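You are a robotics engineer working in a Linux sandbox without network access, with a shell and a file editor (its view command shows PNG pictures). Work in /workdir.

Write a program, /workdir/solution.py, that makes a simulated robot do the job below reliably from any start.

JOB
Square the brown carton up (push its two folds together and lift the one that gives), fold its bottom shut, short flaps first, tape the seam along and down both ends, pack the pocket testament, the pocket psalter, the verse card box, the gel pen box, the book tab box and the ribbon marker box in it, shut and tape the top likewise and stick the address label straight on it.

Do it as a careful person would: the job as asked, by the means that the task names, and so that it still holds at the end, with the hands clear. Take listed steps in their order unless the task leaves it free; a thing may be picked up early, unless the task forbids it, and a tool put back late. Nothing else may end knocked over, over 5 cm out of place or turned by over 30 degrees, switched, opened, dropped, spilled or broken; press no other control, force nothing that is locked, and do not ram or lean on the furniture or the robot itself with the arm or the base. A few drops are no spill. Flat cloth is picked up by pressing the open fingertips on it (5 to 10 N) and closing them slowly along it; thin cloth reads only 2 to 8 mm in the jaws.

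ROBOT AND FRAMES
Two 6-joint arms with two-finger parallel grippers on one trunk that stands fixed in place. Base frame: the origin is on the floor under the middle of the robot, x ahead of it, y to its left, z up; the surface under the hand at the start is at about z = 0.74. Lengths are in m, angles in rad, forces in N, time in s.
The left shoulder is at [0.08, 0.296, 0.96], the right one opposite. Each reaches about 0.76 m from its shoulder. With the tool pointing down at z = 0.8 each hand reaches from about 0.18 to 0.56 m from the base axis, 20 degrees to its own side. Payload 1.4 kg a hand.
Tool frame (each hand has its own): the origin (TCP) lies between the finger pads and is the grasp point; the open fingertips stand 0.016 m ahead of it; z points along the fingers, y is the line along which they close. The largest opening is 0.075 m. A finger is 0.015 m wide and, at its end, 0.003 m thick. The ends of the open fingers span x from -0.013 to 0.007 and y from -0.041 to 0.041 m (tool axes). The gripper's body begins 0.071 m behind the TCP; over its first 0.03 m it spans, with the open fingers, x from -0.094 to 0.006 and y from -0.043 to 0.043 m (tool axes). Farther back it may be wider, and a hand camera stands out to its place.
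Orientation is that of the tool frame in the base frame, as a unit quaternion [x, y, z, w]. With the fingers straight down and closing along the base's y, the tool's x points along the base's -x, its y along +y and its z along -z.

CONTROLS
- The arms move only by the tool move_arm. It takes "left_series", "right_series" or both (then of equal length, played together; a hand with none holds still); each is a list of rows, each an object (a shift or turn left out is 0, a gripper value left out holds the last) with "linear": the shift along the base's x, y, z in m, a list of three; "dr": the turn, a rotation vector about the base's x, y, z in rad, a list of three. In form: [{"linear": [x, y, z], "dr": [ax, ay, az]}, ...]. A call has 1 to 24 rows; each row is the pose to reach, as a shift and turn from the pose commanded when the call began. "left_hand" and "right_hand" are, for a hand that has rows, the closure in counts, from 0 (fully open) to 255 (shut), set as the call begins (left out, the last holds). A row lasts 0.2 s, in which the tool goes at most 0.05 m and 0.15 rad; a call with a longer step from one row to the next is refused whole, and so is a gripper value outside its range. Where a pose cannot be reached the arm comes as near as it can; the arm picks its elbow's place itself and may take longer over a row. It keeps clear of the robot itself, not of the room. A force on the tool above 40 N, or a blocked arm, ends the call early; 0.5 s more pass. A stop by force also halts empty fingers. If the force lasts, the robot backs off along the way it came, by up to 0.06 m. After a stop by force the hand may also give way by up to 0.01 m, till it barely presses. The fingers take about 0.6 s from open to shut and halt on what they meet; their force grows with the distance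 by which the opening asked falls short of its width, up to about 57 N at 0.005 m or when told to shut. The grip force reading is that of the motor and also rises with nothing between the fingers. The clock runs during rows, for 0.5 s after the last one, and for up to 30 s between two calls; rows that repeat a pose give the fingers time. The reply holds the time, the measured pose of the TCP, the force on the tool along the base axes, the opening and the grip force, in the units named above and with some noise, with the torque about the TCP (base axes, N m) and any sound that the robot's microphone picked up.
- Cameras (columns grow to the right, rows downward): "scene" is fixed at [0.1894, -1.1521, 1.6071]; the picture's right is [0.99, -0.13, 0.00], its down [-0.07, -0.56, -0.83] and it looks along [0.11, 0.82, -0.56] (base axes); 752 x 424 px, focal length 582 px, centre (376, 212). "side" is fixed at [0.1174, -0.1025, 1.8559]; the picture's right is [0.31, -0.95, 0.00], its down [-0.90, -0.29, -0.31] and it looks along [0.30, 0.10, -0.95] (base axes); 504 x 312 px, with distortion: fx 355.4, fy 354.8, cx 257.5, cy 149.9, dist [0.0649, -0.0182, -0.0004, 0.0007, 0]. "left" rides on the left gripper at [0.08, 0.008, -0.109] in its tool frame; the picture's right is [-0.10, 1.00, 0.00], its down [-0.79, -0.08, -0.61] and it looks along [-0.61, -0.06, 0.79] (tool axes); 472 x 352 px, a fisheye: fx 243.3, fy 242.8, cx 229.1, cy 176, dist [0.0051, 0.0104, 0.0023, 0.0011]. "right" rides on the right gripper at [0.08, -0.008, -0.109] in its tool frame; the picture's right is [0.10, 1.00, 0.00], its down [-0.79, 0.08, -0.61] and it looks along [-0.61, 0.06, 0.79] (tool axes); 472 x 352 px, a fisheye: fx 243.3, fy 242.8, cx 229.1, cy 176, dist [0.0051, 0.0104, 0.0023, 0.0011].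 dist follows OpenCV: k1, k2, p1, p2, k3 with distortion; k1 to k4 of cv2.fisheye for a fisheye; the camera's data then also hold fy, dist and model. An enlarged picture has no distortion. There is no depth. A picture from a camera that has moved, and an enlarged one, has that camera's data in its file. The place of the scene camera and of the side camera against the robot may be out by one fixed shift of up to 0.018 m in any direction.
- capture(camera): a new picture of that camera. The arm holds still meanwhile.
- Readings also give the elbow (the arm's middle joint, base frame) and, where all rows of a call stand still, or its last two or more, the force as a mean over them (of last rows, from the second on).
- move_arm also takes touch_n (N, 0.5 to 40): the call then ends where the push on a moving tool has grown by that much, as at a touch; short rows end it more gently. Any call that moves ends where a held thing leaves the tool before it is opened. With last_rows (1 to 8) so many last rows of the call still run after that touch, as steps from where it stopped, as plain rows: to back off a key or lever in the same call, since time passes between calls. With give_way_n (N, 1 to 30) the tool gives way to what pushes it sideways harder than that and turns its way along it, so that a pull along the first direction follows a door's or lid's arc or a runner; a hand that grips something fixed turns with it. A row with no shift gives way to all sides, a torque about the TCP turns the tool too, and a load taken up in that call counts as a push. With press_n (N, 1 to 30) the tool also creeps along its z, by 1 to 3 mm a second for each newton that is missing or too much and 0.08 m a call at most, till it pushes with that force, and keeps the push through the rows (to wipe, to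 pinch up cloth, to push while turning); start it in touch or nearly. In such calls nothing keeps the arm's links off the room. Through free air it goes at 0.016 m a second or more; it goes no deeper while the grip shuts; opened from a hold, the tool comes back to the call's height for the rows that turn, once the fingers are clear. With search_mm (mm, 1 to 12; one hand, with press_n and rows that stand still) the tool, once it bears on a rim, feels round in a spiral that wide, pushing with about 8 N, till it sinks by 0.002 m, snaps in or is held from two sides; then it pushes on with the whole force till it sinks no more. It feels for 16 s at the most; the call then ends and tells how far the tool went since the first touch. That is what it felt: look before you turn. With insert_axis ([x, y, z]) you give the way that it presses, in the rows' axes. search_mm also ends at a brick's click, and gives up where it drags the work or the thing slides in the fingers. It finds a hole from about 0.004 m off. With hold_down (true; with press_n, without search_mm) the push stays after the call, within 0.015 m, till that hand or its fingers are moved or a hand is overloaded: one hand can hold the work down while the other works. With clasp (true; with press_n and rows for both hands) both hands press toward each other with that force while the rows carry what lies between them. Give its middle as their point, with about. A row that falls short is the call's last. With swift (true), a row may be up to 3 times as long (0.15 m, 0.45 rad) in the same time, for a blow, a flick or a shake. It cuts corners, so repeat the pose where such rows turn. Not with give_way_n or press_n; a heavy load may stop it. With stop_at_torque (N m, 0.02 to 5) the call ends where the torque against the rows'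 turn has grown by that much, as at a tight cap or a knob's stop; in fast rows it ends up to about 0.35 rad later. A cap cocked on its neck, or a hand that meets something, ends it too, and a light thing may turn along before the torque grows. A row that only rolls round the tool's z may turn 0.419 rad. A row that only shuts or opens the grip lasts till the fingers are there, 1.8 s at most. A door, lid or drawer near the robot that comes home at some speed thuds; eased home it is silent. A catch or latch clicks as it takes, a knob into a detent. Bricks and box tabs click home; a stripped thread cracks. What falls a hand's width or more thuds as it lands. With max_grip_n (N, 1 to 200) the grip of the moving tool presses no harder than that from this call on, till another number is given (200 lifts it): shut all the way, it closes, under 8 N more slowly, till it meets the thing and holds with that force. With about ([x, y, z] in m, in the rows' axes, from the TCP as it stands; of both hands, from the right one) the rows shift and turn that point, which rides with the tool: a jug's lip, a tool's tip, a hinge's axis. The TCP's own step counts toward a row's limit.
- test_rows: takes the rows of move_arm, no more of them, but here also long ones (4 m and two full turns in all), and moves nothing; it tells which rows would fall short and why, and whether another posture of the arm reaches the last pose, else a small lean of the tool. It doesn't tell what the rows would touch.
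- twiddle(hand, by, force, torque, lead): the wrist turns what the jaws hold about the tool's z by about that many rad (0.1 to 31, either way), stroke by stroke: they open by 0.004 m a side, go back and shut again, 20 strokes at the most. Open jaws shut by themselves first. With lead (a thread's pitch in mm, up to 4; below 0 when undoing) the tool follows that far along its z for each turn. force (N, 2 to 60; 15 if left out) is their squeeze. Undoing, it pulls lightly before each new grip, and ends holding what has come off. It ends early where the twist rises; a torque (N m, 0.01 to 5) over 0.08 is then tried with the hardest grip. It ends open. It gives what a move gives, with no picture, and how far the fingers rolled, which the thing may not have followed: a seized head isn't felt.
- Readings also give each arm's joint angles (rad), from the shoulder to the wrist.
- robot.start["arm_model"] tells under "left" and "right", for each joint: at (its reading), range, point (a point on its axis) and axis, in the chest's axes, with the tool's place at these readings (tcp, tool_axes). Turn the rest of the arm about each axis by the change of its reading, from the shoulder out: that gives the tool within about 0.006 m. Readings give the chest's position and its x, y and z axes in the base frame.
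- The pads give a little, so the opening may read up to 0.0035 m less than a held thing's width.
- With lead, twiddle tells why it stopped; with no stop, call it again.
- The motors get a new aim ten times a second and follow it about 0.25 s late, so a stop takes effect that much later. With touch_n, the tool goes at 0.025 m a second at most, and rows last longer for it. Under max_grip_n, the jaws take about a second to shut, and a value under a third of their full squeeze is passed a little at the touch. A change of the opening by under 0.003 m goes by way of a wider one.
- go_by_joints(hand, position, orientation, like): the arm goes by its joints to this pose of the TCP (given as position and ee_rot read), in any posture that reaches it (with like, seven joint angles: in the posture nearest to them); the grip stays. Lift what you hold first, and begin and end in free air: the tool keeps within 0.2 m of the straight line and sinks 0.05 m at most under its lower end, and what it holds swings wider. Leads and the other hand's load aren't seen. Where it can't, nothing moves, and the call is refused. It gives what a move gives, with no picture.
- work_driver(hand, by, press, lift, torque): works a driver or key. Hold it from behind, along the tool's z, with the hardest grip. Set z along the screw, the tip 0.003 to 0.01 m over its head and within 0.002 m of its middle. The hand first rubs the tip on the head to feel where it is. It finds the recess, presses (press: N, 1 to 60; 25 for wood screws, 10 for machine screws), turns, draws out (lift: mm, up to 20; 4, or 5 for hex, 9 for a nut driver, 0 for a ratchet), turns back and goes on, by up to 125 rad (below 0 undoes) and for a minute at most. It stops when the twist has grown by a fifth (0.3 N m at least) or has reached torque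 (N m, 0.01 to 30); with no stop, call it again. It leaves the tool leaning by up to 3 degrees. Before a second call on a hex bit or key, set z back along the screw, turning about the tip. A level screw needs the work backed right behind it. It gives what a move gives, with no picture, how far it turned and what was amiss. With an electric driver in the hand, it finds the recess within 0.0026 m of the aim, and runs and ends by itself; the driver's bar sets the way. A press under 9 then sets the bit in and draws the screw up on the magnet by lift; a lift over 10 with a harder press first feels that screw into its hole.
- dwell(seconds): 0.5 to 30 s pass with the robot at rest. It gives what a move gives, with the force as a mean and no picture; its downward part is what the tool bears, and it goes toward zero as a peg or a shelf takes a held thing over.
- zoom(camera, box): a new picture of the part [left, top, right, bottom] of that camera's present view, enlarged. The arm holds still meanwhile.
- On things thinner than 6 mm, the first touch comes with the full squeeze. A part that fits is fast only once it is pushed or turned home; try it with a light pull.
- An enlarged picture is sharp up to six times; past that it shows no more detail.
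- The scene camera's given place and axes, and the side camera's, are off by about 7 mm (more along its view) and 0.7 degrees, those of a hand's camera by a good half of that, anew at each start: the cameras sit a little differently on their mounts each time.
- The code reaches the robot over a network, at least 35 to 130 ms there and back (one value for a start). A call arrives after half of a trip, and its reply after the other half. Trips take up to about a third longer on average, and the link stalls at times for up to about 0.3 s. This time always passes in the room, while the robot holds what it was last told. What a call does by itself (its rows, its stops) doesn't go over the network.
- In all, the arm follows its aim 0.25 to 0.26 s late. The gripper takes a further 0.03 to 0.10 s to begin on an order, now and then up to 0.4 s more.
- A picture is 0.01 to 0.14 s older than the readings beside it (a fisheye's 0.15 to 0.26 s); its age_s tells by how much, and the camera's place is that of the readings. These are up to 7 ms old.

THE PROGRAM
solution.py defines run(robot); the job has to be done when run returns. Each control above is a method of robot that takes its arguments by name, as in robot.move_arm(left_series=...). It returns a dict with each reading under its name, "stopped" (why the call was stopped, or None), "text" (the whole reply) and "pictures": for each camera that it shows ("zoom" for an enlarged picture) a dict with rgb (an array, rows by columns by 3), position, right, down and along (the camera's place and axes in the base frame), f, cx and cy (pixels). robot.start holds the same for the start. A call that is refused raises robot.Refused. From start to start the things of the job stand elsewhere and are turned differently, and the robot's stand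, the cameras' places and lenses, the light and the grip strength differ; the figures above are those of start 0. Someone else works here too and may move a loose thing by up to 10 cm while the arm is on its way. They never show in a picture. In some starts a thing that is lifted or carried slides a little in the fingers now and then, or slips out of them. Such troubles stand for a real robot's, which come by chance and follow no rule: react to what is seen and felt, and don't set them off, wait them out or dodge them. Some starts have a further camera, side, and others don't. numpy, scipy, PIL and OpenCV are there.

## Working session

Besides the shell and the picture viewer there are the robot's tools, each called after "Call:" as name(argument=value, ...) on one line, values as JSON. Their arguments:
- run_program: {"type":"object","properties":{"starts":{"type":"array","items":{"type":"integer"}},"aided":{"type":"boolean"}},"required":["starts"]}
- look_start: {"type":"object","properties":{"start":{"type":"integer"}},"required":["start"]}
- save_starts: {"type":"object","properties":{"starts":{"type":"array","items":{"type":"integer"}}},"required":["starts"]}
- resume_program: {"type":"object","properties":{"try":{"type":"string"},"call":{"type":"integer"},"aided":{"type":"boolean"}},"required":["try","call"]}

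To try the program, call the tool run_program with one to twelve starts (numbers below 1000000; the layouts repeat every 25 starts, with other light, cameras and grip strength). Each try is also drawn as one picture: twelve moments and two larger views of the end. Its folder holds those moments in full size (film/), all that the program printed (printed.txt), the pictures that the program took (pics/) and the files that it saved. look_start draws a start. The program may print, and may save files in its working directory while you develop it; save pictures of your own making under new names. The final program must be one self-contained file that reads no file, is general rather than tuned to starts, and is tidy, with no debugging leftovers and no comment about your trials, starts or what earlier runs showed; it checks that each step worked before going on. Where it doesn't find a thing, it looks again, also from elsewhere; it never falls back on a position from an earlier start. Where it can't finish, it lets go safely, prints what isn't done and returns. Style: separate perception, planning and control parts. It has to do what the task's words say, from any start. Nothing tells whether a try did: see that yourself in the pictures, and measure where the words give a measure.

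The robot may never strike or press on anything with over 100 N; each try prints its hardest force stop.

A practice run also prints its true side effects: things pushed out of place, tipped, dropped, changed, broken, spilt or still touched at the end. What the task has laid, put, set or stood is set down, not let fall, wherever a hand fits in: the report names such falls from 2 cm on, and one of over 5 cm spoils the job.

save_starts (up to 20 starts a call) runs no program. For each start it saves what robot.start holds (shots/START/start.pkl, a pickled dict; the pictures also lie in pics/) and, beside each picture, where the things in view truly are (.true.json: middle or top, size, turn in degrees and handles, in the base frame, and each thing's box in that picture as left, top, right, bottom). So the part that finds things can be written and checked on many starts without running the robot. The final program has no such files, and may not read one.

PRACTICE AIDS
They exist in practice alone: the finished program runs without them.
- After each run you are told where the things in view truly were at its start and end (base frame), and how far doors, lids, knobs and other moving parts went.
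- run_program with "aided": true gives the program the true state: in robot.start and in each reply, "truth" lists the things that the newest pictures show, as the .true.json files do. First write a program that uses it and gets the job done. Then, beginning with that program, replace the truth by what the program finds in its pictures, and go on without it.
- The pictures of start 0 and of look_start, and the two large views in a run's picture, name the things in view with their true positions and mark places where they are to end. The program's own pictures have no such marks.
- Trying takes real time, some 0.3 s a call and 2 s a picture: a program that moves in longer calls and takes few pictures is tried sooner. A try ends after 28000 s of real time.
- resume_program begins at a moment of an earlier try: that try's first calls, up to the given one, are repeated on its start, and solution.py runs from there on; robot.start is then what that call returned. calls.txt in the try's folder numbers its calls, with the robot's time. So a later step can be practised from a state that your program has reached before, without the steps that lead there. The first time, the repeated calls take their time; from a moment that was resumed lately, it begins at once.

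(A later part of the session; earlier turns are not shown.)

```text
truly, at the end (base frame, m): brown carton middle [0.509, -0.09, 0.792], turned -95.0 degrees; pocket testament middle [0.396, -0.143, 0.801], turned 176.0 degrees; brown carton inside top [0.432, -0.084, 0.748], turned -95.0 degrees; pocket psalter middle [0.401, -0.145, 0.756], turned 175.0 degrees; verse card box middle [0.402, -0.144, 0.777], turned -4.0 degrees; gel pen box middle [0.471, -0.125, 0.758], turned 176.0 degrees; book tab box middle [0.459, -0.15, 0.799], turned -5.0 degrees; ribbon marker box middle [0.464, -0.14, 0.779], turned -5.0 degrees; address label middle [0.394, -0.081, 0.845], turned -5.0 degrees; brown carton right top flap middle [0.425, -0.16, 0.839], turned to 90.0 degrees (shut 90.0, open 0.0); brown carton back top flap middle [0.393, -0.087, 0.843], turned to 90.3 degrees (shut 90.0, open 0.0); brown carton left top flap middle [0.44, -0.014, 0.839], turned to 90.1 degrees (shut 90.0, open 0.0); brown carton right wall middle [0.423, -0.198, 0.792], turned to 87.5 degrees (shut 90.0, open 0.0); brown carton back wall middle [0.355, -0.084, 0.792], turned to 92.5 degrees (shut 90.0, open 0.0); brown carton left wall middle [0.441, 0.025, 0.792], turned to 87.5 degrees (shut 90.0, open 0.0); brown carton front top flap middle [0.471, -0.087, 0.843], turned to 90.2 degrees (shut 90.0, open 0.0)
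truly, parts that move: brown carton back wall turns from 90 (shut) to 0 (open) degrees: 178 at the start, 45 to 178 on the way, 92.5 at the end; brown carton back bottom flap turns from 90 (shut) to 0 (open) degrees: 0 at the start, 0 to 90.4 on the way, 90 at the end; brown carton right wall turns from 90 (shut) to 0 (open) degrees: 2 at the start, 2 to 135.1 on the way, 87.5 at the end; brown carton right bottom flap turns from 90 (shut) to 0 (open) degrees: -0 at the start, -0 to 152.7 on the way, 89.7 at the end; brown carton front bottom flap turns from 90 (shut) to 0 (open) degrees: 0 at the start, 0 to 90.4 on the way, 90 at the end; brown carton back top flap turns from 90 (shut) to 0 (open) degrees: 0 at the start, -0.5 to 90.8 on the way, 90.3 at the end; brown carton left wall turns from 90 (shut) to 0 (open) degrees: 2 at the start, 2 to 113.8 on the way, 87.5 at the end; brown carton left bottom flap turns from 90 (shut) to 0 (open) degrees: 0 at the start, 0 to 151.3 on the way, 89.7 at the end
The carton is packed, taped and labelled.

start 524: the program ran to its end; ended at 1681 s after 794 calls; force stops 1, the hardest at 40 N; side effects: none; picture: runs/106_start524/film.png
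truly, at the start (base frame, m): brown carton middle [0.352, 0.022, 0.742], turned -91.0 degrees; pocket testament middle [0.24, 0.23, 0.752], turned -2.0 degrees; brown carton inside top [0.307, 0.023, 0.818], turned -91.0 degrees; pocket psalter middle [0.219, 0.343, 0.749], turned 179.0 degrees; verse card box middle [0.372, 0.2, 0.752], turned -91.0 degrees; gel pen box middle [0.478, 0.24, 0.751], turned 179.0 degrees; book tab box middle [0.412, 0.3, 0.75], turned 11.0 degrees; ribbon marker box middle [0.607, 0.318, 0.75], turned 78.0 degrees; address label middle [0.305, -0.494, 0.815], turned -93.0 degrees; brown carton back bottom flap middle [0.259, -0.126, 0.751], turned to 0.0 degrees (shut 90.0, open 0.0); brown carton front bottom flap middle [0.263, 0.024, 0.742], turned to 0.0 degrees (shut 90.0, open 0.0); brown carton left bottom flap middle [0.267, 0.059, 0.748], turned to 0.0 degrees (shut 90.0, open 0.0); brown carton back wall middle [0.348, -0.128, 0.751], turned to 178.0 degrees (shut 90.0, open 0.0); brown carton right bottom flap middle [0.263, -0.161, 0.744], turned to -0.0 degrees (shut 90.0, open 0.0); brown carton left wall middle [0.352, 0.057, 0.748], turned to 2.0 degrees (shut 90.0, open 0.0); brown carton right wall middle [0.347, -0.164, 0.744], turned to 2.0 degrees (shut 90.0, open 0.0)
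truly, at the end (base frame, m): brown carton middle [0.483, -0.04, 0.792], turned -91.0 degrees; pocket testament middle [0.373, -0.101, 0.759], turned 0.0 degrees; brown carton inside top [0.406, -0.038, 0.748], turned -91.0 degrees; pocket psalter middle [0.376, -0.101, 0.78], turned 0.0 degrees; verse card box middle [0.374, -0.098, 0.801], turned 178.0 degrees; gel pen box middle [0.437, -0.078, 0.758], turned -179.0 degrees; book tab box middle [0.44, -0.1, 0.799], turned -1.0 degrees; ribbon marker box middle [0.441, -0.099, 0.779], turned -1.0 degrees; address label middle [0.384, -0.505, 0.815], turned -54.0 degrees; brown carton right top flap middle [0.403, -0.115, 0.839], turned to 89.9 degrees (shut 90.0, open 0.0); brown carton left top flap middle [0.409, 0.033, 0.839], turned to 89.9 degrees (shut 90.0, open 0.0); brown carton back top flap middle [0.368, -0.043, 0.843], turned to 90.2 degrees (shut 90.0, open 0.0); brown carton right wall middle [0.404, -0.153, 0.792], turned to 87.6 degrees (shut 90.0, open 0.0); brown carton left wall middle [0.408, 0.071, 0.792], turned to 87.6 degrees (shut 90.0, open 0.0); brown carton back wall middle [0.329, -0.043, 0.792], turned to 92.4 degrees (shut 90.0, open 0.0); brown carton front top flap middle [0.445, -0.039, 0.843], turned to 90.2 degrees (shut 90.0, open 0.0)
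truly, parts that move: brown carton back bottom flap turns from 90 (shut) to 0 (open) degrees: 0 at the start, 0 to 90.4 on the way, 90 at the end; brown carton front bottom flap turns from 90 (shut) to 0 (open) degrees: 0 at the start, 0 to 90.4 on the way, 90 at the end; brown carton left bottom flap turns from 90 (shut) to 0 (open) degrees: 0 at the start, 0 to 150.2 on the way, 89.7 at the end; brown carton back wall turns from 90 (shut) to 0 (open) degrees: 178 at the start, 45 to 178 on the way, 92.4 at the end; brown carton right bottom flap turns from 90 (shut) to 0 (open) degrees: -0 at the start, -0 to 153.3 on the way, 89.7 at the end; brown carton left wall turns from 90 (shut) to 0 (open) degrees: 2 at the start, 2 to 113.1 on the way, 87.6 at the end; brown carton right wall turns from 90 (shut) to 0 (open) degrees: 2 at the start, 2 to 135.1 on the way, 87.6 at the end; brown carton back top flap turns from 90 (shut) to 0 (open) degrees: 0 at the start, 0 to 90.8 on the way, 90.2 at the end
lay the label on: stopped in row 6 (right hand): the force on the tool passed its limit at 40 N (the readings are from after the stop); the commanded pose is now the measured one
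lay the label on: stopped in row 7 (right hand): the held thing left the tool; the commanded pose is now the measured one
lay the label on: the label has stayed on its feeder
lay the label on: stopped in row 9 (right hand): the held thing left the tool; the commanded pose is now the measured one
lay the label on: the label has stayed on its feeder
lay the label on: the label has stayed on its feeder
Not done: lay the label on; press the label on
Not packed: nothing

start 525: the program ran to its end; ended at 1648 s after 721 calls; force stops 0; side effects: none; picture: runs/106_start525/film.png
truly, at the start (base frame, m): brown carton middle [0.335, 0.068, 0.742], turned -89.0 degrees; pocket testament middle [0.429, 0.295, 0.752], turned -42.0 degrees; brown carton inside top [0.291, 0.067, 0.818], turned -89.0 degrees; pocket psalter middle [0.28, 0.268, 0.749], turned -76.0 degrees; verse card box middle [0.634, 0.263, 0.752], turned 147.0 degrees; gel pen box middle [0.544, 0.258, 0.751], turned 179.0 degrees; book tab box middle [0.257, 0.363, 0.75], turned -42.0 degrees; ribbon marker box middle [0.612, 0.388, 0.75], turned -90.0 degrees; address label middle [0.327, -0.439, 0.815], turned -94.0 degrees; brown carton back bottom flap middle [0.249, -0.083, 0.751], turned to 0.0 degrees (shut 90.0, open 0.0); brown carton back wall middle [0.338, -0.082, 0.751], turned to 178.0 degrees (shut 90.0, open 0.0); brown carton right bottom flap middle [0.254, -0.118, 0.744], turned to -0.0 degrees (shut 90.0, open 0.0); brown carton right wall middle [0.339, -0.117, 0.744], turned to 2.0 degrees (shut 90.0, open 0.0); brown carton front bottom flap middle [0.247, 0.067, 0.742], turned to 0.0 degrees (shut 90.0, open 0.0); brown carton left bottom flap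 middle [0.25, 0.102, 0.748], turned to 0.0 degrees (shut 90.0, open 0.0); brown carton left wall middle [0.335, 0.103, 0.748], turned to 2.0 degrees (shut 90.0, open 0.0)
truly, at the end (base frame, m): brown carton middle [0.462, -0.019, 0.792], turned -96.0 degrees; pocket testament middle [0.352, -0.072, 0.759], turned 175.0 degrees; brown carton inside top [0.386, -0.012, 0.748], turned -96.0 degrees; pocket psalter middle [0.353, -0.074, 0.78], turned 175.0 degrees; verse card box middle [0.353, -0.077, 0.801], turned -4.0 degrees; gel pen box middle [0.418, -0.049, 0.758], turned 177.0 degrees; book tab box middle [0.416, -0.085, 0.799], turned 175.0 degrees; ribbon marker box middle [0.417, -0.076, 0.779], turned 176.0 degrees; address label middle [0.423, -0.035, 0.845], turned -5.0 degrees; brown carton right top flap middle [0.377, -0.088, 0.839], turned to 89.9 degrees (shut 90.0, open 0.0); brown carton left top flap middle [0.394, 0.059, 0.838], turned to 91.8 degrees (shut 90.0, open 0.0); brown carton back top flap middle [0.347, -0.014, 0.843], turned to 90.0 degrees (shut 90.0, open 0.0); brown carton right wall middle [0.375, -0.126, 0.792], turned to 87.8 degrees (shut 90.0, open 0.0); brown carton back wall middle [0.309, -0.01, 0.792], turned to 92.2 degrees (shut 90.0, open 0.0); brown carton left wall middle [0.396, 0.097, 0.792], turned to 87.8 degrees (shut 90.0, open 0.0); brown carton front top flap middle [0.424, -0.015, 0.843], turned to 90.2 degrees (shut 90.0, open 0.0)
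truly, parts that move: brown carton back bottom flap turns from 90 (shut) to 0 (open) degrees: 0 at the start, 0 to 90.4 on the way, 90 at the end; brown carton back wall turns from 90 (shut) to 0 (open) degrees: 178 at the start, 45 to 178 on the way, 92.2 at the end; brown carton right bottom flap turns from 90 (shut) to 0 (open) degrees: -0 at the start, -0 to 153.5 on the way, 89.7 at the end; brown carton right wall turns from 90 (shut) to 0 (open) degrees: 2 at the start, 2 to 135.1 on the way, 87.8 at the end; brown carton front bottom flap turns from 90 (shut) to 0 (open) degrees: 0 at the start, 0 to 90.4 on the way, 90 at the end; brown carton left bottom flap turns from 90 (shut) to 0 (open) degrees: 0 at the start, 0 to 152.4 on the way, 89.7 at the end; brown carton left wall turns from 90 (shut) to 0 (open) degrees: 2 at the start, 2 to 135.1 on the way, 87.8 at the end; brown carton left top flap turns from 90 (shut) to 0 (open) degrees: 0 at the start, 0 to 154.9 on the way, 91.8 at the end
The carton is packed, taped and labelled.

start 526: the program ran to its end; ended at 1559 s after 708 calls; force stops 0; side effects: none; picture: runs/106_start526/film.png
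truly, at the start (base frame, m): brown carton middle [0.411, 0.121, 0.742], turned -100.0 degrees; pocket testament middle [0.297, 0.305, 0.752], turned -87.0 degrees; brown carton inside top [0.367, 0.129, 0.818], turned -100.0 degrees; pocket psalter middle [0.307, 0.424, 0.749], turned 6.0 degrees; verse card box middle [0.419, 0.305, 0.752], turned -92.0 degrees; gel pen box middle [0.519, 0.345, 0.751], turned 179.0 degrees; book tab box middle [0.392, 0.42, 0.75], turned 166.0 degrees; ribbon marker box middle [0.605, 0.354, 0.75], turned 163.0 degrees; address label middle [0.335, -0.375, 0.815], turned -90.0 degrees; brown carton back bottom flap middle [0.297, -0.011, 0.751], turned to 0.0 degrees (shut 90.0, open 0.0); brown carton front bottom flap middle [0.324, 0.136, 0.742], turned to 0.0 degrees (shut 90.0, open 0.0); brown carton back wall middle [0.385, -0.027, 0.751], turned to 178.0 degrees (shut 90.0, open 0.0); brown carton left bottom flap middle [0.334, 0.17, 0.748], turned to 0.0 degrees (shut 90.0, open 0.0); brown carton left wall middle [0.417, 0.155, 0.748], turned to 2.0 degrees (shut 90.0, open 0.0); brown carton back top flap middle [0.472, -0.042, 0.751], turned to 0.0 degrees (shut 90.0, open 0.0); brown carton front top flap middle [0.498, 0.105, 0.742], turned to 0.0 degrees (shut 90.0, open 0.0)
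truly, at the end (base frame, m): brown carton middle [0.5, 0.044, 0.792], turned -88.0 degrees; pocket testament middle [0.397, -0.016, 0.801], turned -178.0 degrees; brown carton inside top [0.424, 0.042, 0.748], turned -88.0 degrees; pocket psalter middle [0.397, -0.021, 0.756], turned -177.0 degrees; verse card box middle [0.396, -0.018, 0.777], turned -178.0 degrees; gel pen box middle [0.46, 0.01, 0.758], turned -177.0 degrees; book tab box middle [0.459, -0.014, 0.799], turned 2.0 degrees; ribbon marker box middle [0.463, -0.017, 0.779], turned 0.0 degrees; address label middle [0.383, 0.024, 0.845], turned 2.0 degrees; brown carton right top flap middle [0.424, -0.035, 0.839], turned to 90.0 degrees (shut 90.0, open 0.0); brown carton back top flap middle [0.385, 0.035, 0.843], turned to 90.3 degrees (shut 90.0, open 0.0); brown carton left top flap middle [0.423, 0.113, 0.838], turned to 91.4 degrees (shut 90.0, open 0.0); brown carton right wall middle [0.427, -0.073, 0.792], turned to 87.6 degrees (shut 90.0, open 0.0); brown carton back wall middle [0.347, 0.034, 0.792], turned to 92.4 degrees (shut 90.0, open 0.0); brown carton front top flap middle [0.462, 0.043, 0.843], turned to 90.1 degrees (shut 90.0, open 0.0); brown carton left wall middle [0.421, 0.151, 0.792], turned to 87.6 degrees (shut 90.0, open 0.0)
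truly, parts that move: brown carton back bottom flap turns from 90 (shut) to 0 (open) degrees: 0 at the start, 0 to 90.4 on the way, 90 at the end; brown carton front bottom flap turns from 90 (shut) to 0 (open) degrees: 0 at the start, 0 to 90.5 on the way, 90 at the end; brown carton back wall turns from 90 (shut) to 0 (open) degrees: 178 at the start, 45 to 178 on the way, 92.4 at the end; brown carton left bottom flap turns from 90 (shut) to 0 (open) degrees: 0 at the start, 0 to 151.1 on the way, 89.7 at the end; brown carton left wall turns from 90 (shut) to 0 (open) degrees: 2 at the start, 2 to 135 on the way, 87.6 at the end; brown carton back top flap turns from 90 (shut) to 0 (open) degrees: 0 at the start, 0 to 90.8 on the way, 90.3 at the end; brown carton front top flap turns from 90 (shut) to 0 (open) degrees: 0 at the start, -2.5 to 90.4 on the way, 90.1 at the end; brown carton right wall turns from 90 (shut) to 0 (open) degrees: 2 at the start, 2 to 135 on the way, 87.6 at the end
pack the goods: the book tab box is no longer where it was
The carton is packed, taped and labelled.

start 527: the program ran to its end; ended at 1544 s after 710 calls; force stops 0; side effects: none; picture: runs/106_start527/film.png
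truly, at the start (base frame, m): brown carton middle [0.424, 0.054, 0.742], turned -81.0 degrees; pocket testament middle [0.356, 0.241, 0.752], turned -110.0 degrees; brown carton inside top [0.38, 0.047, 0.818], turned -81.0 degrees; pocket psalter middle [0.368, 0.376, 0.749], turned -19.0 degrees; verse card box middle [0.54, 0.312, 0.752], turned -97.0 degrees; gel pen box middle [0.662, 0.327, 0.751], turned -8.0 degrees; book tab box middle [0.481, 0.404, 0.75], turned 71.0 degrees; ribbon marker box middle [0.476, 0.24, 0.75], turned -83.0 degrees; address label middle [0.394, -0.435, 0.815], turned -97.0 degrees; brown carton front bottom flap middle [0.336, 0.04, 0.742], turned to 0.0 degrees (shut 90.0, open 0.0); brown carton left bottom flap middle [0.335, 0.076, 0.748], turned to 0.0 degrees (shut 90.0, open 0.0); brown carton back bottom flap middle [0.36, -0.108, 0.751], turned to 0.0 degrees (shut 90.0, open 0.0); brown carton left wall middle [0.418, 0.089, 0.748], turned to 2.0 degrees (shut 90.0, open 0.0); brown carton back wall middle [0.447, -0.094, 0.751], turned to 178.0 degrees (shut 90.0, open 0.0); brown carton left top flap middle [0.502, 0.102, 0.748], turned to 0.0 degrees (shut 90.0, open 0.0); brown carton front top flap middle [0.512, 0.068, 0.742], turned to 0.0 degrees (shut 90.0, open 0.0)
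truly, at the end (base frame, m): brown carton middle [0.505, -0.031, 0.792], turned -88.0 degrees; pocket testament middle [0.401, -0.09, 0.759], turned -179.0 degrees; brown carton inside top [0.428, -0.034, 0.748], turned -88.0 degrees; pocket psalter middle [0.401, -0.095, 0.78], turned -177.0 degrees; verse card box middle [0.397, -0.093, 0.801], turned -177.0 degrees; gel pen box middle [0.467, -0.063, 0.798], turned -177.0 degrees; book tab box middle [0.468, -0.09, 0.777], turned 2.0 degrees; ribbon marker box middle [0.466, -0.083, 0.757], turned -177.0 degrees; address label middle [0.387, -0.036, 0.845], turned 2.0 degrees; brown carton right top flap middle [0.43, -0.109, 0.839], turned to 90.0 degrees (shut 90.0, open 0.0); brown carton left top flap middle [0.426, 0.039, 0.838], turned to 91.6 degrees (shut 90.0, open 0.0); brown carton back top flap middle [0.389, -0.037, 0.843], turned to 90.3 degrees (shut 90.0, open 0.0); brown carton right wall middle [0.432, -0.147, 0.792], turned to 89.2 degrees (shut 90.0, open 0.0); brown carton left wall middle [0.424, 0.077, 0.792], turned to 89.2 degrees (shut 90.0, open 0.0); brown carton back wall middle [0.351, -0.039, 0.792], turned to 90.8 degrees (shut 90.0, open 0.0); brown carton front top flap middle [0.466, -0.033, 0.843], turned to 90.1 degrees (shut 90.0, open 0.0)
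truly, parts that move: brown carton front bottom flap turns from 90 (shut) to 0 (open) degrees: 0 at the start, 0 to 90.7 on the way, 90 at the end; brown carton left bottom flap turns from 90 (shut) to 0 (open) degrees: 0 at the start, 0 to 156.1 on the way, 89.7 at the end; brown carton back bottom flap turns from 90 (shut) to 0 (open) degrees: 0 at the start, 0 to 90.7 on the way, 90 at the end; brown carton left wall turns from 90 (shut) to 0 (open) degrees: 2 at the start, 2 to 135.1 on the way, 89.2 at the end; brown carton back wall turns from 90 (shut) to 0 (open) degrees: 178 at the start, 45 to 178 on the way, 90.8 at the end; brown carton left top flap turns from 90 (shut) to 0 (open) degrees: 0 at the start, 0 to 154.8 on the way, 91.6 at the end; brown carton front top flap turns from 90 (shut) to 0 (open) degrees: 0 at the start, -2.4 to 90.4 on the way, 90.1 at the end; brown carton right bottom flap turns from 90 (shut) to 0 (open) degrees: -0 at the start, -0 to 155.3 on the way, 89.7 at the end
tape the bottom: the tape gun is not to be seen in the hand
The carton is packed, taped and labelled.

start 528: the program ran to its end; ended at 1543 s after 704 calls; force stops 0; side effects: none; picture: runs/106_start528/film.png
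truly, at the start (base frame, m): brown carton middle [0.32, -0.058, 0.742], turned -87.0 degrees; pocket testament middle [0.248, 0.171, 0.752], turned 7.0 degrees; brown carton inside top [0.276, -0.06, 0.818], turned -87.0 degrees; pocket psalter middle [0.243, 0.303, 0.749], turned -29.0 degrees; verse card box middle [0.373, 0.131, 0.752], turned -111.0 degrees; gel pen box middle [0.478, 0.249, 0.751], turned -177.0 degrees; book tab box middle [0.366, 0.241, 0.75], turned 45.0 degrees; ribbon marker box middle [0.595, 0.188, 0.75], turned 12.0 degrees; address label middle [0.255, -0.53, 0.815], turned -88.0 degrees; brown carton back wall middle [0.329, -0.207, 0.751], turned to 178.0 degrees (shut 90.0, open 0.0); brown carton back bottom flap middle [0.24, -0.212, 0.751], turned to 0.0 degrees (shut 90.0, open 0.0); brown carton left wall middle [0.318, -0.023, 0.748], turned to 2.0 degrees (shut 90.0, open 0.0); brown carton front bottom flap middle [0.232, -0.063, 0.742], turned to 0.0 degrees (shut 90.0, open 0.0); brown carton right wall middle [0.331, -0.242, 0.744], turned to 2.0 degrees (shut 90.0, open 0.0); brown carton back top flap middle [0.418, -0.202, 0.751], turned to 0.0 degrees (shut 90.0, open 0.0); brown carton left bottom flap middle [0.233, -0.028, 0.748], turned to 0.0 degrees (shut 90.0, open 0.0)
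truly, at the end (base frame, m): brown carton middle [0.456, -0.067, 0.792], turned -91.0 degrees; pocket testament middle [0.345, -0.125, 0.759], turned 1.0 degrees; brown carton inside top [0.379, -0.065, 0.748], turned -91.0 degrees; pocket psalter middle [0.346, -0.127, 0.78], turned 179.0 degrees; verse card box middle [0.348, -0.125, 0.801], turned 179.0 degrees; gel pen box middle [0.412, -0.089, 0.758], turned 1.0 degrees; book tab box middle [0.414, -0.126, 0.799], turned -2.0 degrees; ribbon marker box middle [0.412, -0.117, 0.779], turned 0.0 degrees; address label middle [0.418, -0.061, 0.845], turned -1.0 degrees; brown carton right top flap middle [0.377, -0.14, 0.839], turned to 89.9 degrees (shut 90.0, open 0.0); brown carton left top flap middle [0.381, 0.007, 0.839], turned to 90.9 degrees (shut 90.0, open 0.0); brown carton back top flap middle [0.34, -0.067, 0.843], turned to 90.1 degrees (shut 90.0, open 0.0); brown carton right wall middle [0.376, -0.178, 0.792], turned to 89.1 degrees (shut 90.0, open 0.0); brown carton left wall middle [0.381, 0.045, 0.792], turned to 89.1 degrees (shut 90.0, open 0.0); brown carton back wall middle [0.302, -0.066, 0.792], turned to 90.9 degrees (shut 90.0, open 0.0); brown carton front top flap middle [0.417, -0.066, 0.843], turned to 90.2 degrees (shut 90.0, open 0.0)
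truly, parts that move: brown carton back wall turns from 90 (shut) to 0 (open) degrees: 178 at the start, 45 to 178 on the way, 90.9 at the end; brown carton back bottom flap turns from 90 (shut) to 0 (open) degrees: 0 at the start, 0 to 90.4 on the way, 90 at the end; brown carton left wall turns from 90 (shut) to 0 (open) degrees: 2 at the start, 2 to 135.1 on the way, 89.1 at the end; brown carton front bottom flap turns from 90 (shut) to 0 (open) degrees: 0 at the start, 0 to 90.4 on the way, 90 at the end; brown carton right wall turns from 90 (shut) to 0 (open) degrees: 2 at the start, 2 to 135.1 on the way, 89.1 at the end; brown carton back top flap turns from 90 (shut) to 0 (open) degrees: 0 at the start, 0 to 91.1 on the way, 90.1 at the end; brown carton left bottom flap turns from 90 (shut) to 0 (open) degrees: 0 at the start, 0 to 150.5 on the way, 89.7 at the end; brown carton right bottom flap turns from 90 (shut) to 0 (open) degrees: -0 at the start, -0 to 148.2 on the way, 89.7 at the end
The carton is packed, taped and labelled.

start 529: the program ran to its end; ended at 1583 s after 710 calls; force stops 0; side effects: none; picture: runs/106_start529/film.png
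truly, at the start (base frame, m): brown carton middle [0.387, 0.07, 0.742], turned -90.0 degrees; pocket testament middle [0.297, 0.255, 0.752], turned -87.0 degrees; brown carton inside top [0.342, 0.07, 0.818], turned -90.0 degrees; pocket psalter middle [0.25, 0.361, 0.749], turned -111.0 degrees; verse card box middle [0.409, 0.355, 0.752], turned -36.0 degrees; gel pen box middle [0.519, 0.295, 0.751], turned 179.0 degrees; book tab box middle [0.69, 0.284, 0.75], turned 89.0 degrees; ribbon marker box middle [0.592, 0.285, 0.75], turned -178.0 degrees; address label middle [0.335, -0.425, 0.815], turned -90.0 degrees; brown carton back bottom flap middle [0.298, -0.08, 0.751], turned to 0.0 degrees (shut 90.0, open 0.0); brown carton front bottom flap middle [0.298, 0.07, 0.742], turned to 0.0 degrees (shut 90.0, open 0.0); brown carton left bottom flap middle [0.302, 0.105, 0.748], turned to 0.0 degrees (shut 90.0, open 0.0); brown carton back wall middle [0.387, -0.08, 0.751], turned to 178.0 degrees (shut 90.0, open 0.0); brown carton right wall middle [0.387, -0.115, 0.744], turned to 2.0 degrees (shut 90.0, open 0.0); brown carton left wall middle [0.387, 0.105, 0.748], turned to 2.0 degrees (shut 90.0, open 0.0); brown carton back top flap middle [0.476, -0.08, 0.751], turned to 0.0 degrees (shut 90.0, open 0.0)
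truly, at the end (base frame, m): brown carton middle [0.487, 0.013, 0.792], turned -92.0 degrees; pocket testament middle [0.379, -0.047, 0.759], turned -180.0 degrees; brown carton inside top [0.411, 0.015, 0.748], turned -92.0 degrees; pocket psalter middle [0.379, -0.049, 0.78], turned 178.0 degrees; verse card box middle [0.378, -0.049, 0.801], turned 178.0 degrees; gel pen box middle [0.447, -0.011, 0.758], turned -2.0 degrees; book tab box middle [0.444, -0.059, 0.799], turned -2.0 degrees; ribbon marker box middle [0.447, -0.045, 0.779], turned 175.0 degrees; address label middle [0.37, 0.02, 0.845], turned -2.0 degrees; brown carton right top flap middle [0.407, -0.061, 0.839], turned to 90.0 degrees (shut 90.0, open 0.0); brown carton back top flap middle [0.372, 0.011, 0.843], turned to 90.3 degrees (shut 90.0, open 0.0); brown carton left top flap middle [0.415, 0.086, 0.839], turned to 90.4 degrees (shut 90.0, open 0.0); brown carton right wall middle [0.407, -0.099, 0.792], turned to 87.6 degrees (shut 90.0, open 0.0); brown carton back wall middle [0.334, 0.012, 0.792], turned to 92.4 degrees (shut 90.0, open 0.0); brown carton front top flap middle [0.449, 0.014, 0.843], turned to 90.1 degrees (shut 90.0, open 0.0); brown carton left wall middle [0.415, 0.124, 0.792], turned to 87.6 degrees (shut 90.0, open 0.0)
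truly, parts that move: brown carton back bottom flap turns from 90 (shut) to 0 (open) degrees: 0 at the start, -1.1 to 90.4 on the way, 90 at the end; brown carton front bottom flap turns from 90 (shut) to 0 (open) degrees: 0 at the start, -1.2 to 90.4 on the way, 90 at the end; brown carton left bottom flap turns from 90 (shut) to 0 (open) degrees: 0 at the start, 0 to 149.2 on the way, 89.7 at the end; brown carton back wall turns from 90 (shut) to 0 (open) degrees: 178 at the start, 45 to 178 on the way, 92.4 at the end; brown carton right wall turns from 90 (shut) to 0 (open) degrees: 2 at the start, 2 to 135.1 on the way, 87.6 at the end; brown carton left wall turns from 90 (shut) to 0 (open) degrees: 2 at the start, 2 to 135.1 on the way, 87.6 at the end; brown carton back top flap turns from 90 (shut) to 0 (open) degrees: 0 at the start, 0 to 90.8 on the way, 90.3 at the end; brown carton left top flap turns from 90 (shut) to 0 (open) degrees: 0 at the start, 0 to 152.8 on the way, 90.4 at the end
The carton is packed, taped and labelled.

start 530: the program ran to its end; ended at 1522 s after 705 calls; force stops 0; side effects: none; picture: runs/106_start530/film.png
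truly, at the start (base frame, m): brown carton middle [0.386, -0.017, 0.742], turned -73.0 degrees; pocket testament middle [0.305, 0.236, 0.752], turned 109.0 degrees; brown carton inside top [0.344, -0.03, 0.818], turned -73.0 degrees; pocket psalter middle [0.368, 0.346, 0.749], turned 87.0 degrees; verse card box middle [0.472, 0.22, 0.752], turned 89.0 degrees; gel pen box middle [0.569, 0.245, 0.751], turned 179.0 degrees; book tab box middle [0.476, 0.352, 0.75], turned -49.0 degrees; ribbon marker box middle [0.678, 0.293, 0.75], turned -34.0 degrees; address label middle [0.355, -0.492, 0.815], turned -87.0 degrees; brown carton front bottom flap middle [0.301, -0.043, 0.742], turned to 0.0 degrees (shut 90.0, open 0.0); brown carton left bottom flap middle [0.295, -0.008, 0.748], turned to 0.0 degrees (shut 90.0, open 0.0); brown carton left wall middle [0.376, 0.017, 0.748], turned to 2.0 degrees (shut 90.0, open 0.0); brown carton back bottom flap middle [0.346, -0.186, 0.751], turned to 0.0 degrees (shut 90.0, open 0.0); brown carton back wall middle [0.431, -0.16, 0.751], turned to 178.0 degrees (shut 90.0, open 0.0); brown carton left top flap middle [0.457, 0.042, 0.748], turned to 0.0 degrees (shut 90.0, open 0.0); brown carton front top flap middle [0.471, 0.009, 0.742], turned to 0.0 degrees (shut 90.0, open 0.0)
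truly, at the end (base frame, m): brown carton middle [0.496, -0.019, 0.792], turned -91.0 degrees; pocket testament middle [0.387, -0.079, 0.759], turned -1.0 degrees; brown carton inside top [0.419, -0.018, 0.748], turned -91.0 degrees; pocket psalter middle [0.386, -0.083, 0.78], turned -1.0 degrees; verse card box middle [0.387, -0.079, 0.801], turned -1.0 degrees; gel pen box middle [0.452, -0.057, 0.758], turned -180.0 degrees; book tab box middle [0.453, -0.08, 0.799], turned 180.0 degrees; ribbon marker box middle [0.455, -0.078, 0.779], turned 180.0 degrees; address label middle [0.378, -0.02, 0.845], turned 0.0 degrees; brown carton right top flap middle [0.416, -0.095, 0.839], turned to 90.0 degrees (shut 90.0, open 0.0); brown carton back top flap middle [0.38, -0.024, 0.843], turned to 90.3 degrees (shut 90.0, open 0.0); brown carton left top flap middle [0.421, 0.053, 0.839], turned to 90.0 degrees (shut 90.0, open 0.0); brown carton right wall middle [0.417, -0.133, 0.792], turned to 87.5 degrees (shut 90.0, open 0.0); brown carton back wall middle [0.342, -0.023, 0.792], turned to 92.5 degrees (shut 90.0, open 0.0); brown carton left wall middle [0.42, 0.091, 0.792], turned to 87.5 degrees (shut 90.0, open 0.0); brown carton front top flap middle [0.457, -0.018, 0.843], turned to 90.1 degrees (shut 90.0, open 0.0)
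truly, parts that move: brown carton front bottom flap turns from 90 (shut) to 0 (open) degrees: 0 at the start, 0 to 90.4 on the way, 90 at the end; brown carton left bottom flap turns from 90 (shut) to 0 (open) degrees: 0 at the start, 0 to 151.8 on the way, 89.7 at the end; brown carton left wall turns from 90 (shut) to 0 (open) degrees: 2 at the start, 2 to 114.5 on the way, 87.5 at the end; brown carton back bottom flap turns from 90 (shut) to 0 (open) degrees: 0 at the start, 0 to 90.4 on the way, 90 at the end; brown carton back wall turns from 90 (shut) to 0 (open) degrees: 178 at the start, 45 to 178 on the way, 92.5 at the end; brown carton left top flap turns from 90 (shut) to 0 (open) degrees: 0 at the start, 0 to 152 on the way, 90 at the end; brown carton front top flap turns from 90 (shut) to 0 (open) degrees: 0 at the start, -3.4 to 90.4 on the way, 90.1 at the end; brown carton back top flap turns from 90 (shut) to 0 (open) degrees: 0 at the start, 0 to 90.8 on the way, 90.3 at the end
The carton is packed, taped and labelled.

start 531: the program ran to its end; ended at 1545 s after 698 calls; force stops 0; side effects: none; picture: runs/106_start531/film.png
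truly, at the start (base frame, m): brown carton middle [0.382, 0.036, 0.742], turned -86.0 degrees; pocket testament middle [0.256, 0.208, 0.752], turned 32.0 degrees; brown carton inside top [0.337, 0.033, 0.818], turned -86.0 degrees; pocket psalter middle [0.297, 0.327, 0.749], turned 157.0 degrees; verse card box middle [0.419, 0.257, 0.752], turned 18.0 degrees; gel pen box middle [0.518, 0.281, 0.751], turned 179.0 degrees; book tab box middle [0.412, 0.364, 0.75], turned 25.0 degrees; ribbon marker box middle [0.662, 0.195, 0.75], turned 94.0 degrees; address label middle [0.369, -0.478, 0.815], turned -94.0 degrees; brown carton front bottom flap middle [0.293, 0.03, 0.742], turned to 0.0 degrees (shut 90.0, open 0.0); brown carton left bottom flap middle [0.295, 0.066, 0.748], turned to 0.0 degrees (shut 90.0, open 0.0); brown carton back bottom flap middle [0.303, -0.119, 0.751], turned to 0.0 degrees (shut 90.0, open 0.0); brown carton left wall middle [0.379, 0.071, 0.748], turned to 2.0 degrees (shut 90.0, open 0.0); brown carton right bottom flap middle [0.309, -0.154, 0.744], turned to -0.0 degrees (shut 90.0, open 0.0); brown carton back wall middle [0.391, -0.113, 0.751], turned to 178.0 degrees (shut 90.0, open 0.0); brown carton left top flap middle [0.464, 0.077, 0.748], turned to 0.0 degrees (shut 90.0, open 0.0)
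truly, at the end (base frame, m): brown carton middle [0.494, -0.036, 0.792], turned -87.0 degrees; pocket testament middle [0.389, -0.092, 0.759], turned 4.0 degrees; brown carton inside top [0.418, -0.041, 0.748], turned -87.0 degrees; pocket psalter middle [0.391, -0.098, 0.78], turned 4.0 degrees; verse card box middle [0.39, -0.1, 0.801], turned 4.0 degrees; gel pen box middle [0.46, -0.075, 0.758], turned -177.0 degrees; book tab box middle [0.454, -0.094, 0.799], turned 2.0 degrees; ribbon marker box middle [0.453, -0.094, 0.779], turned 3.0 degrees; address label middle [0.378, -0.046, 0.845], turned 3.0 degrees; brown carton right top flap middle [0.422, -0.114, 0.839], turned to 90.0 degrees (shut 90.0, open 0.0); brown carton left top flap middle [0.413, 0.033, 0.839], turned to 90.0 degrees (shut 90.0, open 0.0); brown carton back top flap middle [0.379, -0.042, 0.843], turned to 90.3 degrees (shut 90.0, open 0.0); brown carton right wall middle [0.424, -0.152, 0.792], turned to 90.4 degrees (shut 90.0, open 0.0); brown carton left wall middle [0.411, 0.071, 0.792], turned to 90.4 degrees (shut 90.0, open 0.0); brown carton back wall middle [0.341, -0.044, 0.792], turned to 89.6 degrees (shut 90.0, open 0.0); brown carton front top flap middle [0.456, -0.038, 0.843], turned to 90.1 degrees (shut 90.0, open 0.0)
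truly, parts that move: brown carton front bottom flap turns from 90 (shut) to 0 (open) degrees: 0 at the start, 0 to 90.7 on the way, 90 at the end; brown carton left bottom flap turns from 90 (shut) to 0 (open) degrees: 0 at the start, 0 to 150.8 on the way, 89.7 at the end; brown carton back bottom flap turns from 90 (shut) to 0 (open) degrees: 0 at the start, 0 to 90.7 on the way, 90 at the end; brown carton left wall turns from 90 (shut) to 0 (open) degrees: 2 at the start, 2 to 112.8 on the way, 90.4 at the end; brown carton right bottom flap turns from 90 (shut) to 0 (open) degrees: -0 at the start, -0 to 154.9 on the way, 89.7 at the end; brown carton back wall turns from 90 (shut) to 0 (open) degrees: 178 at the start, 45 to 178 on the way, 89.6 at the end; brown carton left top flap turns from 90 (shut) to 0 (open) degrees: 0 at the start, 0 to 150.8 on the way, 90 at the end; brown carton right wall turns from 90 (shut) to 0 (open) degrees: 2 at the start, 2 to 135.1 on the way, 90.4 at the end
The carton is packed, taped and labelled.

start 532: the program ran to its end; ended at 1637 s after 755 calls; force stops 0; side effects: none; picture: runs/106_start532/film.png
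truly, at the start (base frame, m): brown carton middle [0.483, 0.02, 0.742], turned -89.0 degrees; pocket testament middle [0.31, 0.23, 0.752], turned 82.0 degrees; brown carton inside top [0.438, 0.019, 0.818], turned -89.0 degrees; pocket psalter middle [0.364, 0.319, 0.749], turned -77.0 degrees; verse card box middle [0.48, 0.187, 0.752], turned -83.0 degrees; gel pen box middle [0.599, 0.347, 0.751], turned 80.0 degrees; book tab box middle [0.582, 0.251, 0.75], turned -31.0 degrees; ribbon marker box middle [0.731, 0.211, 0.75], turned 131.0 degrees; address label middle [0.439, -0.492, 0.815], turned -87.0 degrees; brown carton back bottom flap middle [0.396, -0.131, 0.751], turned to 0.0 degrees (shut 90.0, open 0.0); brown carton right bottom flap middle [0.4, -0.167, 0.744], turned to -0.0 degrees (shut 90.0, open 0.0); brown carton front bottom flap middle [0.394, 0.018, 0.742], turned to 0.0 degrees (shut 90.0, open 0.0); brown carton back wall middle [0.485, -0.13, 0.751], turned to 178.0 degrees (shut 90.0, open 0.0); brown carton left bottom flap middle [0.398, 0.054, 0.748], turned to 0.0 degrees (shut 90.0, open 0.0); brown carton left wall middle [0.483, 0.055, 0.748], turned to 2.0 degrees (shut 90.0, open 0.0); red tape gun middle [0.438, -0.319, 0.769], turned -2.0 degrees
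truly, at the end (base frame, m): brown carton middle [0.488, -0.011, 0.792], turned -90.0 degrees; pocket testament middle [0.38, -0.072, 0.759], turned 3.0 degrees; brown carton inside top [0.412, -0.011, 0.748], turned -90.0 degrees; pocket psalter middle [0.382, -0.074, 0.804], turned -179.0 degrees; verse card box middle [0.378, -0.069, 0.783], turned -179.0 degrees; gel pen box middle [0.448, -0.041, 0.758], turned 1.0 degrees; book tab box middle [0.445, -0.077, 0.779], turned -178.0 degrees; ribbon marker box middle [0.446, -0.067, 0.799], turned 0.0 degrees; address label middle [0.372, -0.01, 0.845], turned 1.0 degrees; brown carton right top flap middle [0.411, -0.088, 0.839], turned to 90.0 degrees (shut 90.0, open 0.0); brown carton back top flap middle [0.373, -0.018, 0.843], turned to 90.3 degrees (shut 90.0, open 0.0); brown carton left top flap middle [0.413, 0.059, 0.838], turned to 91.7 degrees (shut 90.0, open 0.0); brown carton right wall middle [0.412, -0.126, 0.792], turned to 87.6 degrees (shut 90.0, open 0.0); brown carton back wall middle [0.335, -0.018, 0.792], turned to 92.4 degrees (shut 90.0, open 0.0); brown carton left wall middle [0.411, 0.098, 0.792], turned to 87.6 degrees (shut 90.0, open 0.0); brown carton front top flap middle [0.45, -0.011, 0.843], turned to 90.2 degrees (shut 90.0, open 0.0)
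truly, parts that move: brown carton back bottom flap turns from 90 (shut) to 0 (open) degrees: 0 at the start, 0 to 90.4 on the way, 90 at the end; brown carton right bottom flap turns from 90 (shut) to 0 (open) degrees: -0 at the start, -0 to 153.6 on the way, 89.7 at the end; brown carton front bottom flap turns from 90 (shut) to 0 (open) degrees: 0 at the start, 0 to 90.4 on the way, 90 at the end; brown carton back wall turns from 90 (shut) to 0 (open) degrees: 178 at the start, 45 to 178 on the way, 92.4 at the end; brown carton left bottom flap turns from 90 (shut) to 0 (open) degrees: 0 at the start, 0 to 152.7 on the way, 89.7 at the end; brown carton left wall turns from 90 (shut) to 0 (open) degrees: 2 at the start, 2 to 112.2 on the way, 87.6 at the end; brown carton right wall turns from 90 (shut) to 0 (open) degrees: 2 at the start, 2 to 135.1 on the way, 87.6 at the end; brown carton left top flap turns from 90 (shut) to 0 (open) degrees: 0 at the start, 0 to 154.7 on the way, 91.7 at the end
pack the goods: stopped in row 10 (left hand): the held thing left the tool; the commanded pose is now the measured one
pack the goods: the fingers have missed
pack the goods: there is no way to bring the ribbon marker box within reach
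pack the goods: there is no way to bring the ribbon marker box within reach
The carton is packed, taped and labelled.
```

```bash
cd /workdir; cp solution.py dev/solution_106.py; tools/bak run106 >/dev/null; grep -n "held thing" runs/106_start521/calls.txt | cut -c1-200; head -3 runs/106_start521/calls.txt | cut -c1-200; ls runs/106_start521/film runs/106_start522/film runs/106_start524/film | tr '\n' ' '
```

```text
1 4.8 s move_arm
2 5.9 s dwell
3 5.9 s zoom
runs/106_start521/film: 00_0s.png 01_38s.png 02_85s.png 03_133s.png 04_219s.png 05_317s.png 06_500s.png 07_691s.png 08_860s.png 09_1016s.png 10_1253s.png 11_1390s.png  runs/106_start522/film: 00_0s.png 01_43s.png 02_91s.png 03_140s.png 04_200s.png 05_322s.png 06_451s.png 07_689s.png 08_809s.png 09_952s.png 10_1183s.png 11_1362s.png  runs/106_start524/film: 00_0s.png 01_55s.png 02_93s.png 03_158s.png 04_244s.png 05_392s.png 06_549s.png 07_811s.png 08_954s.png 09_1179s.png 10_1382s.png 11_1681s.png 
```

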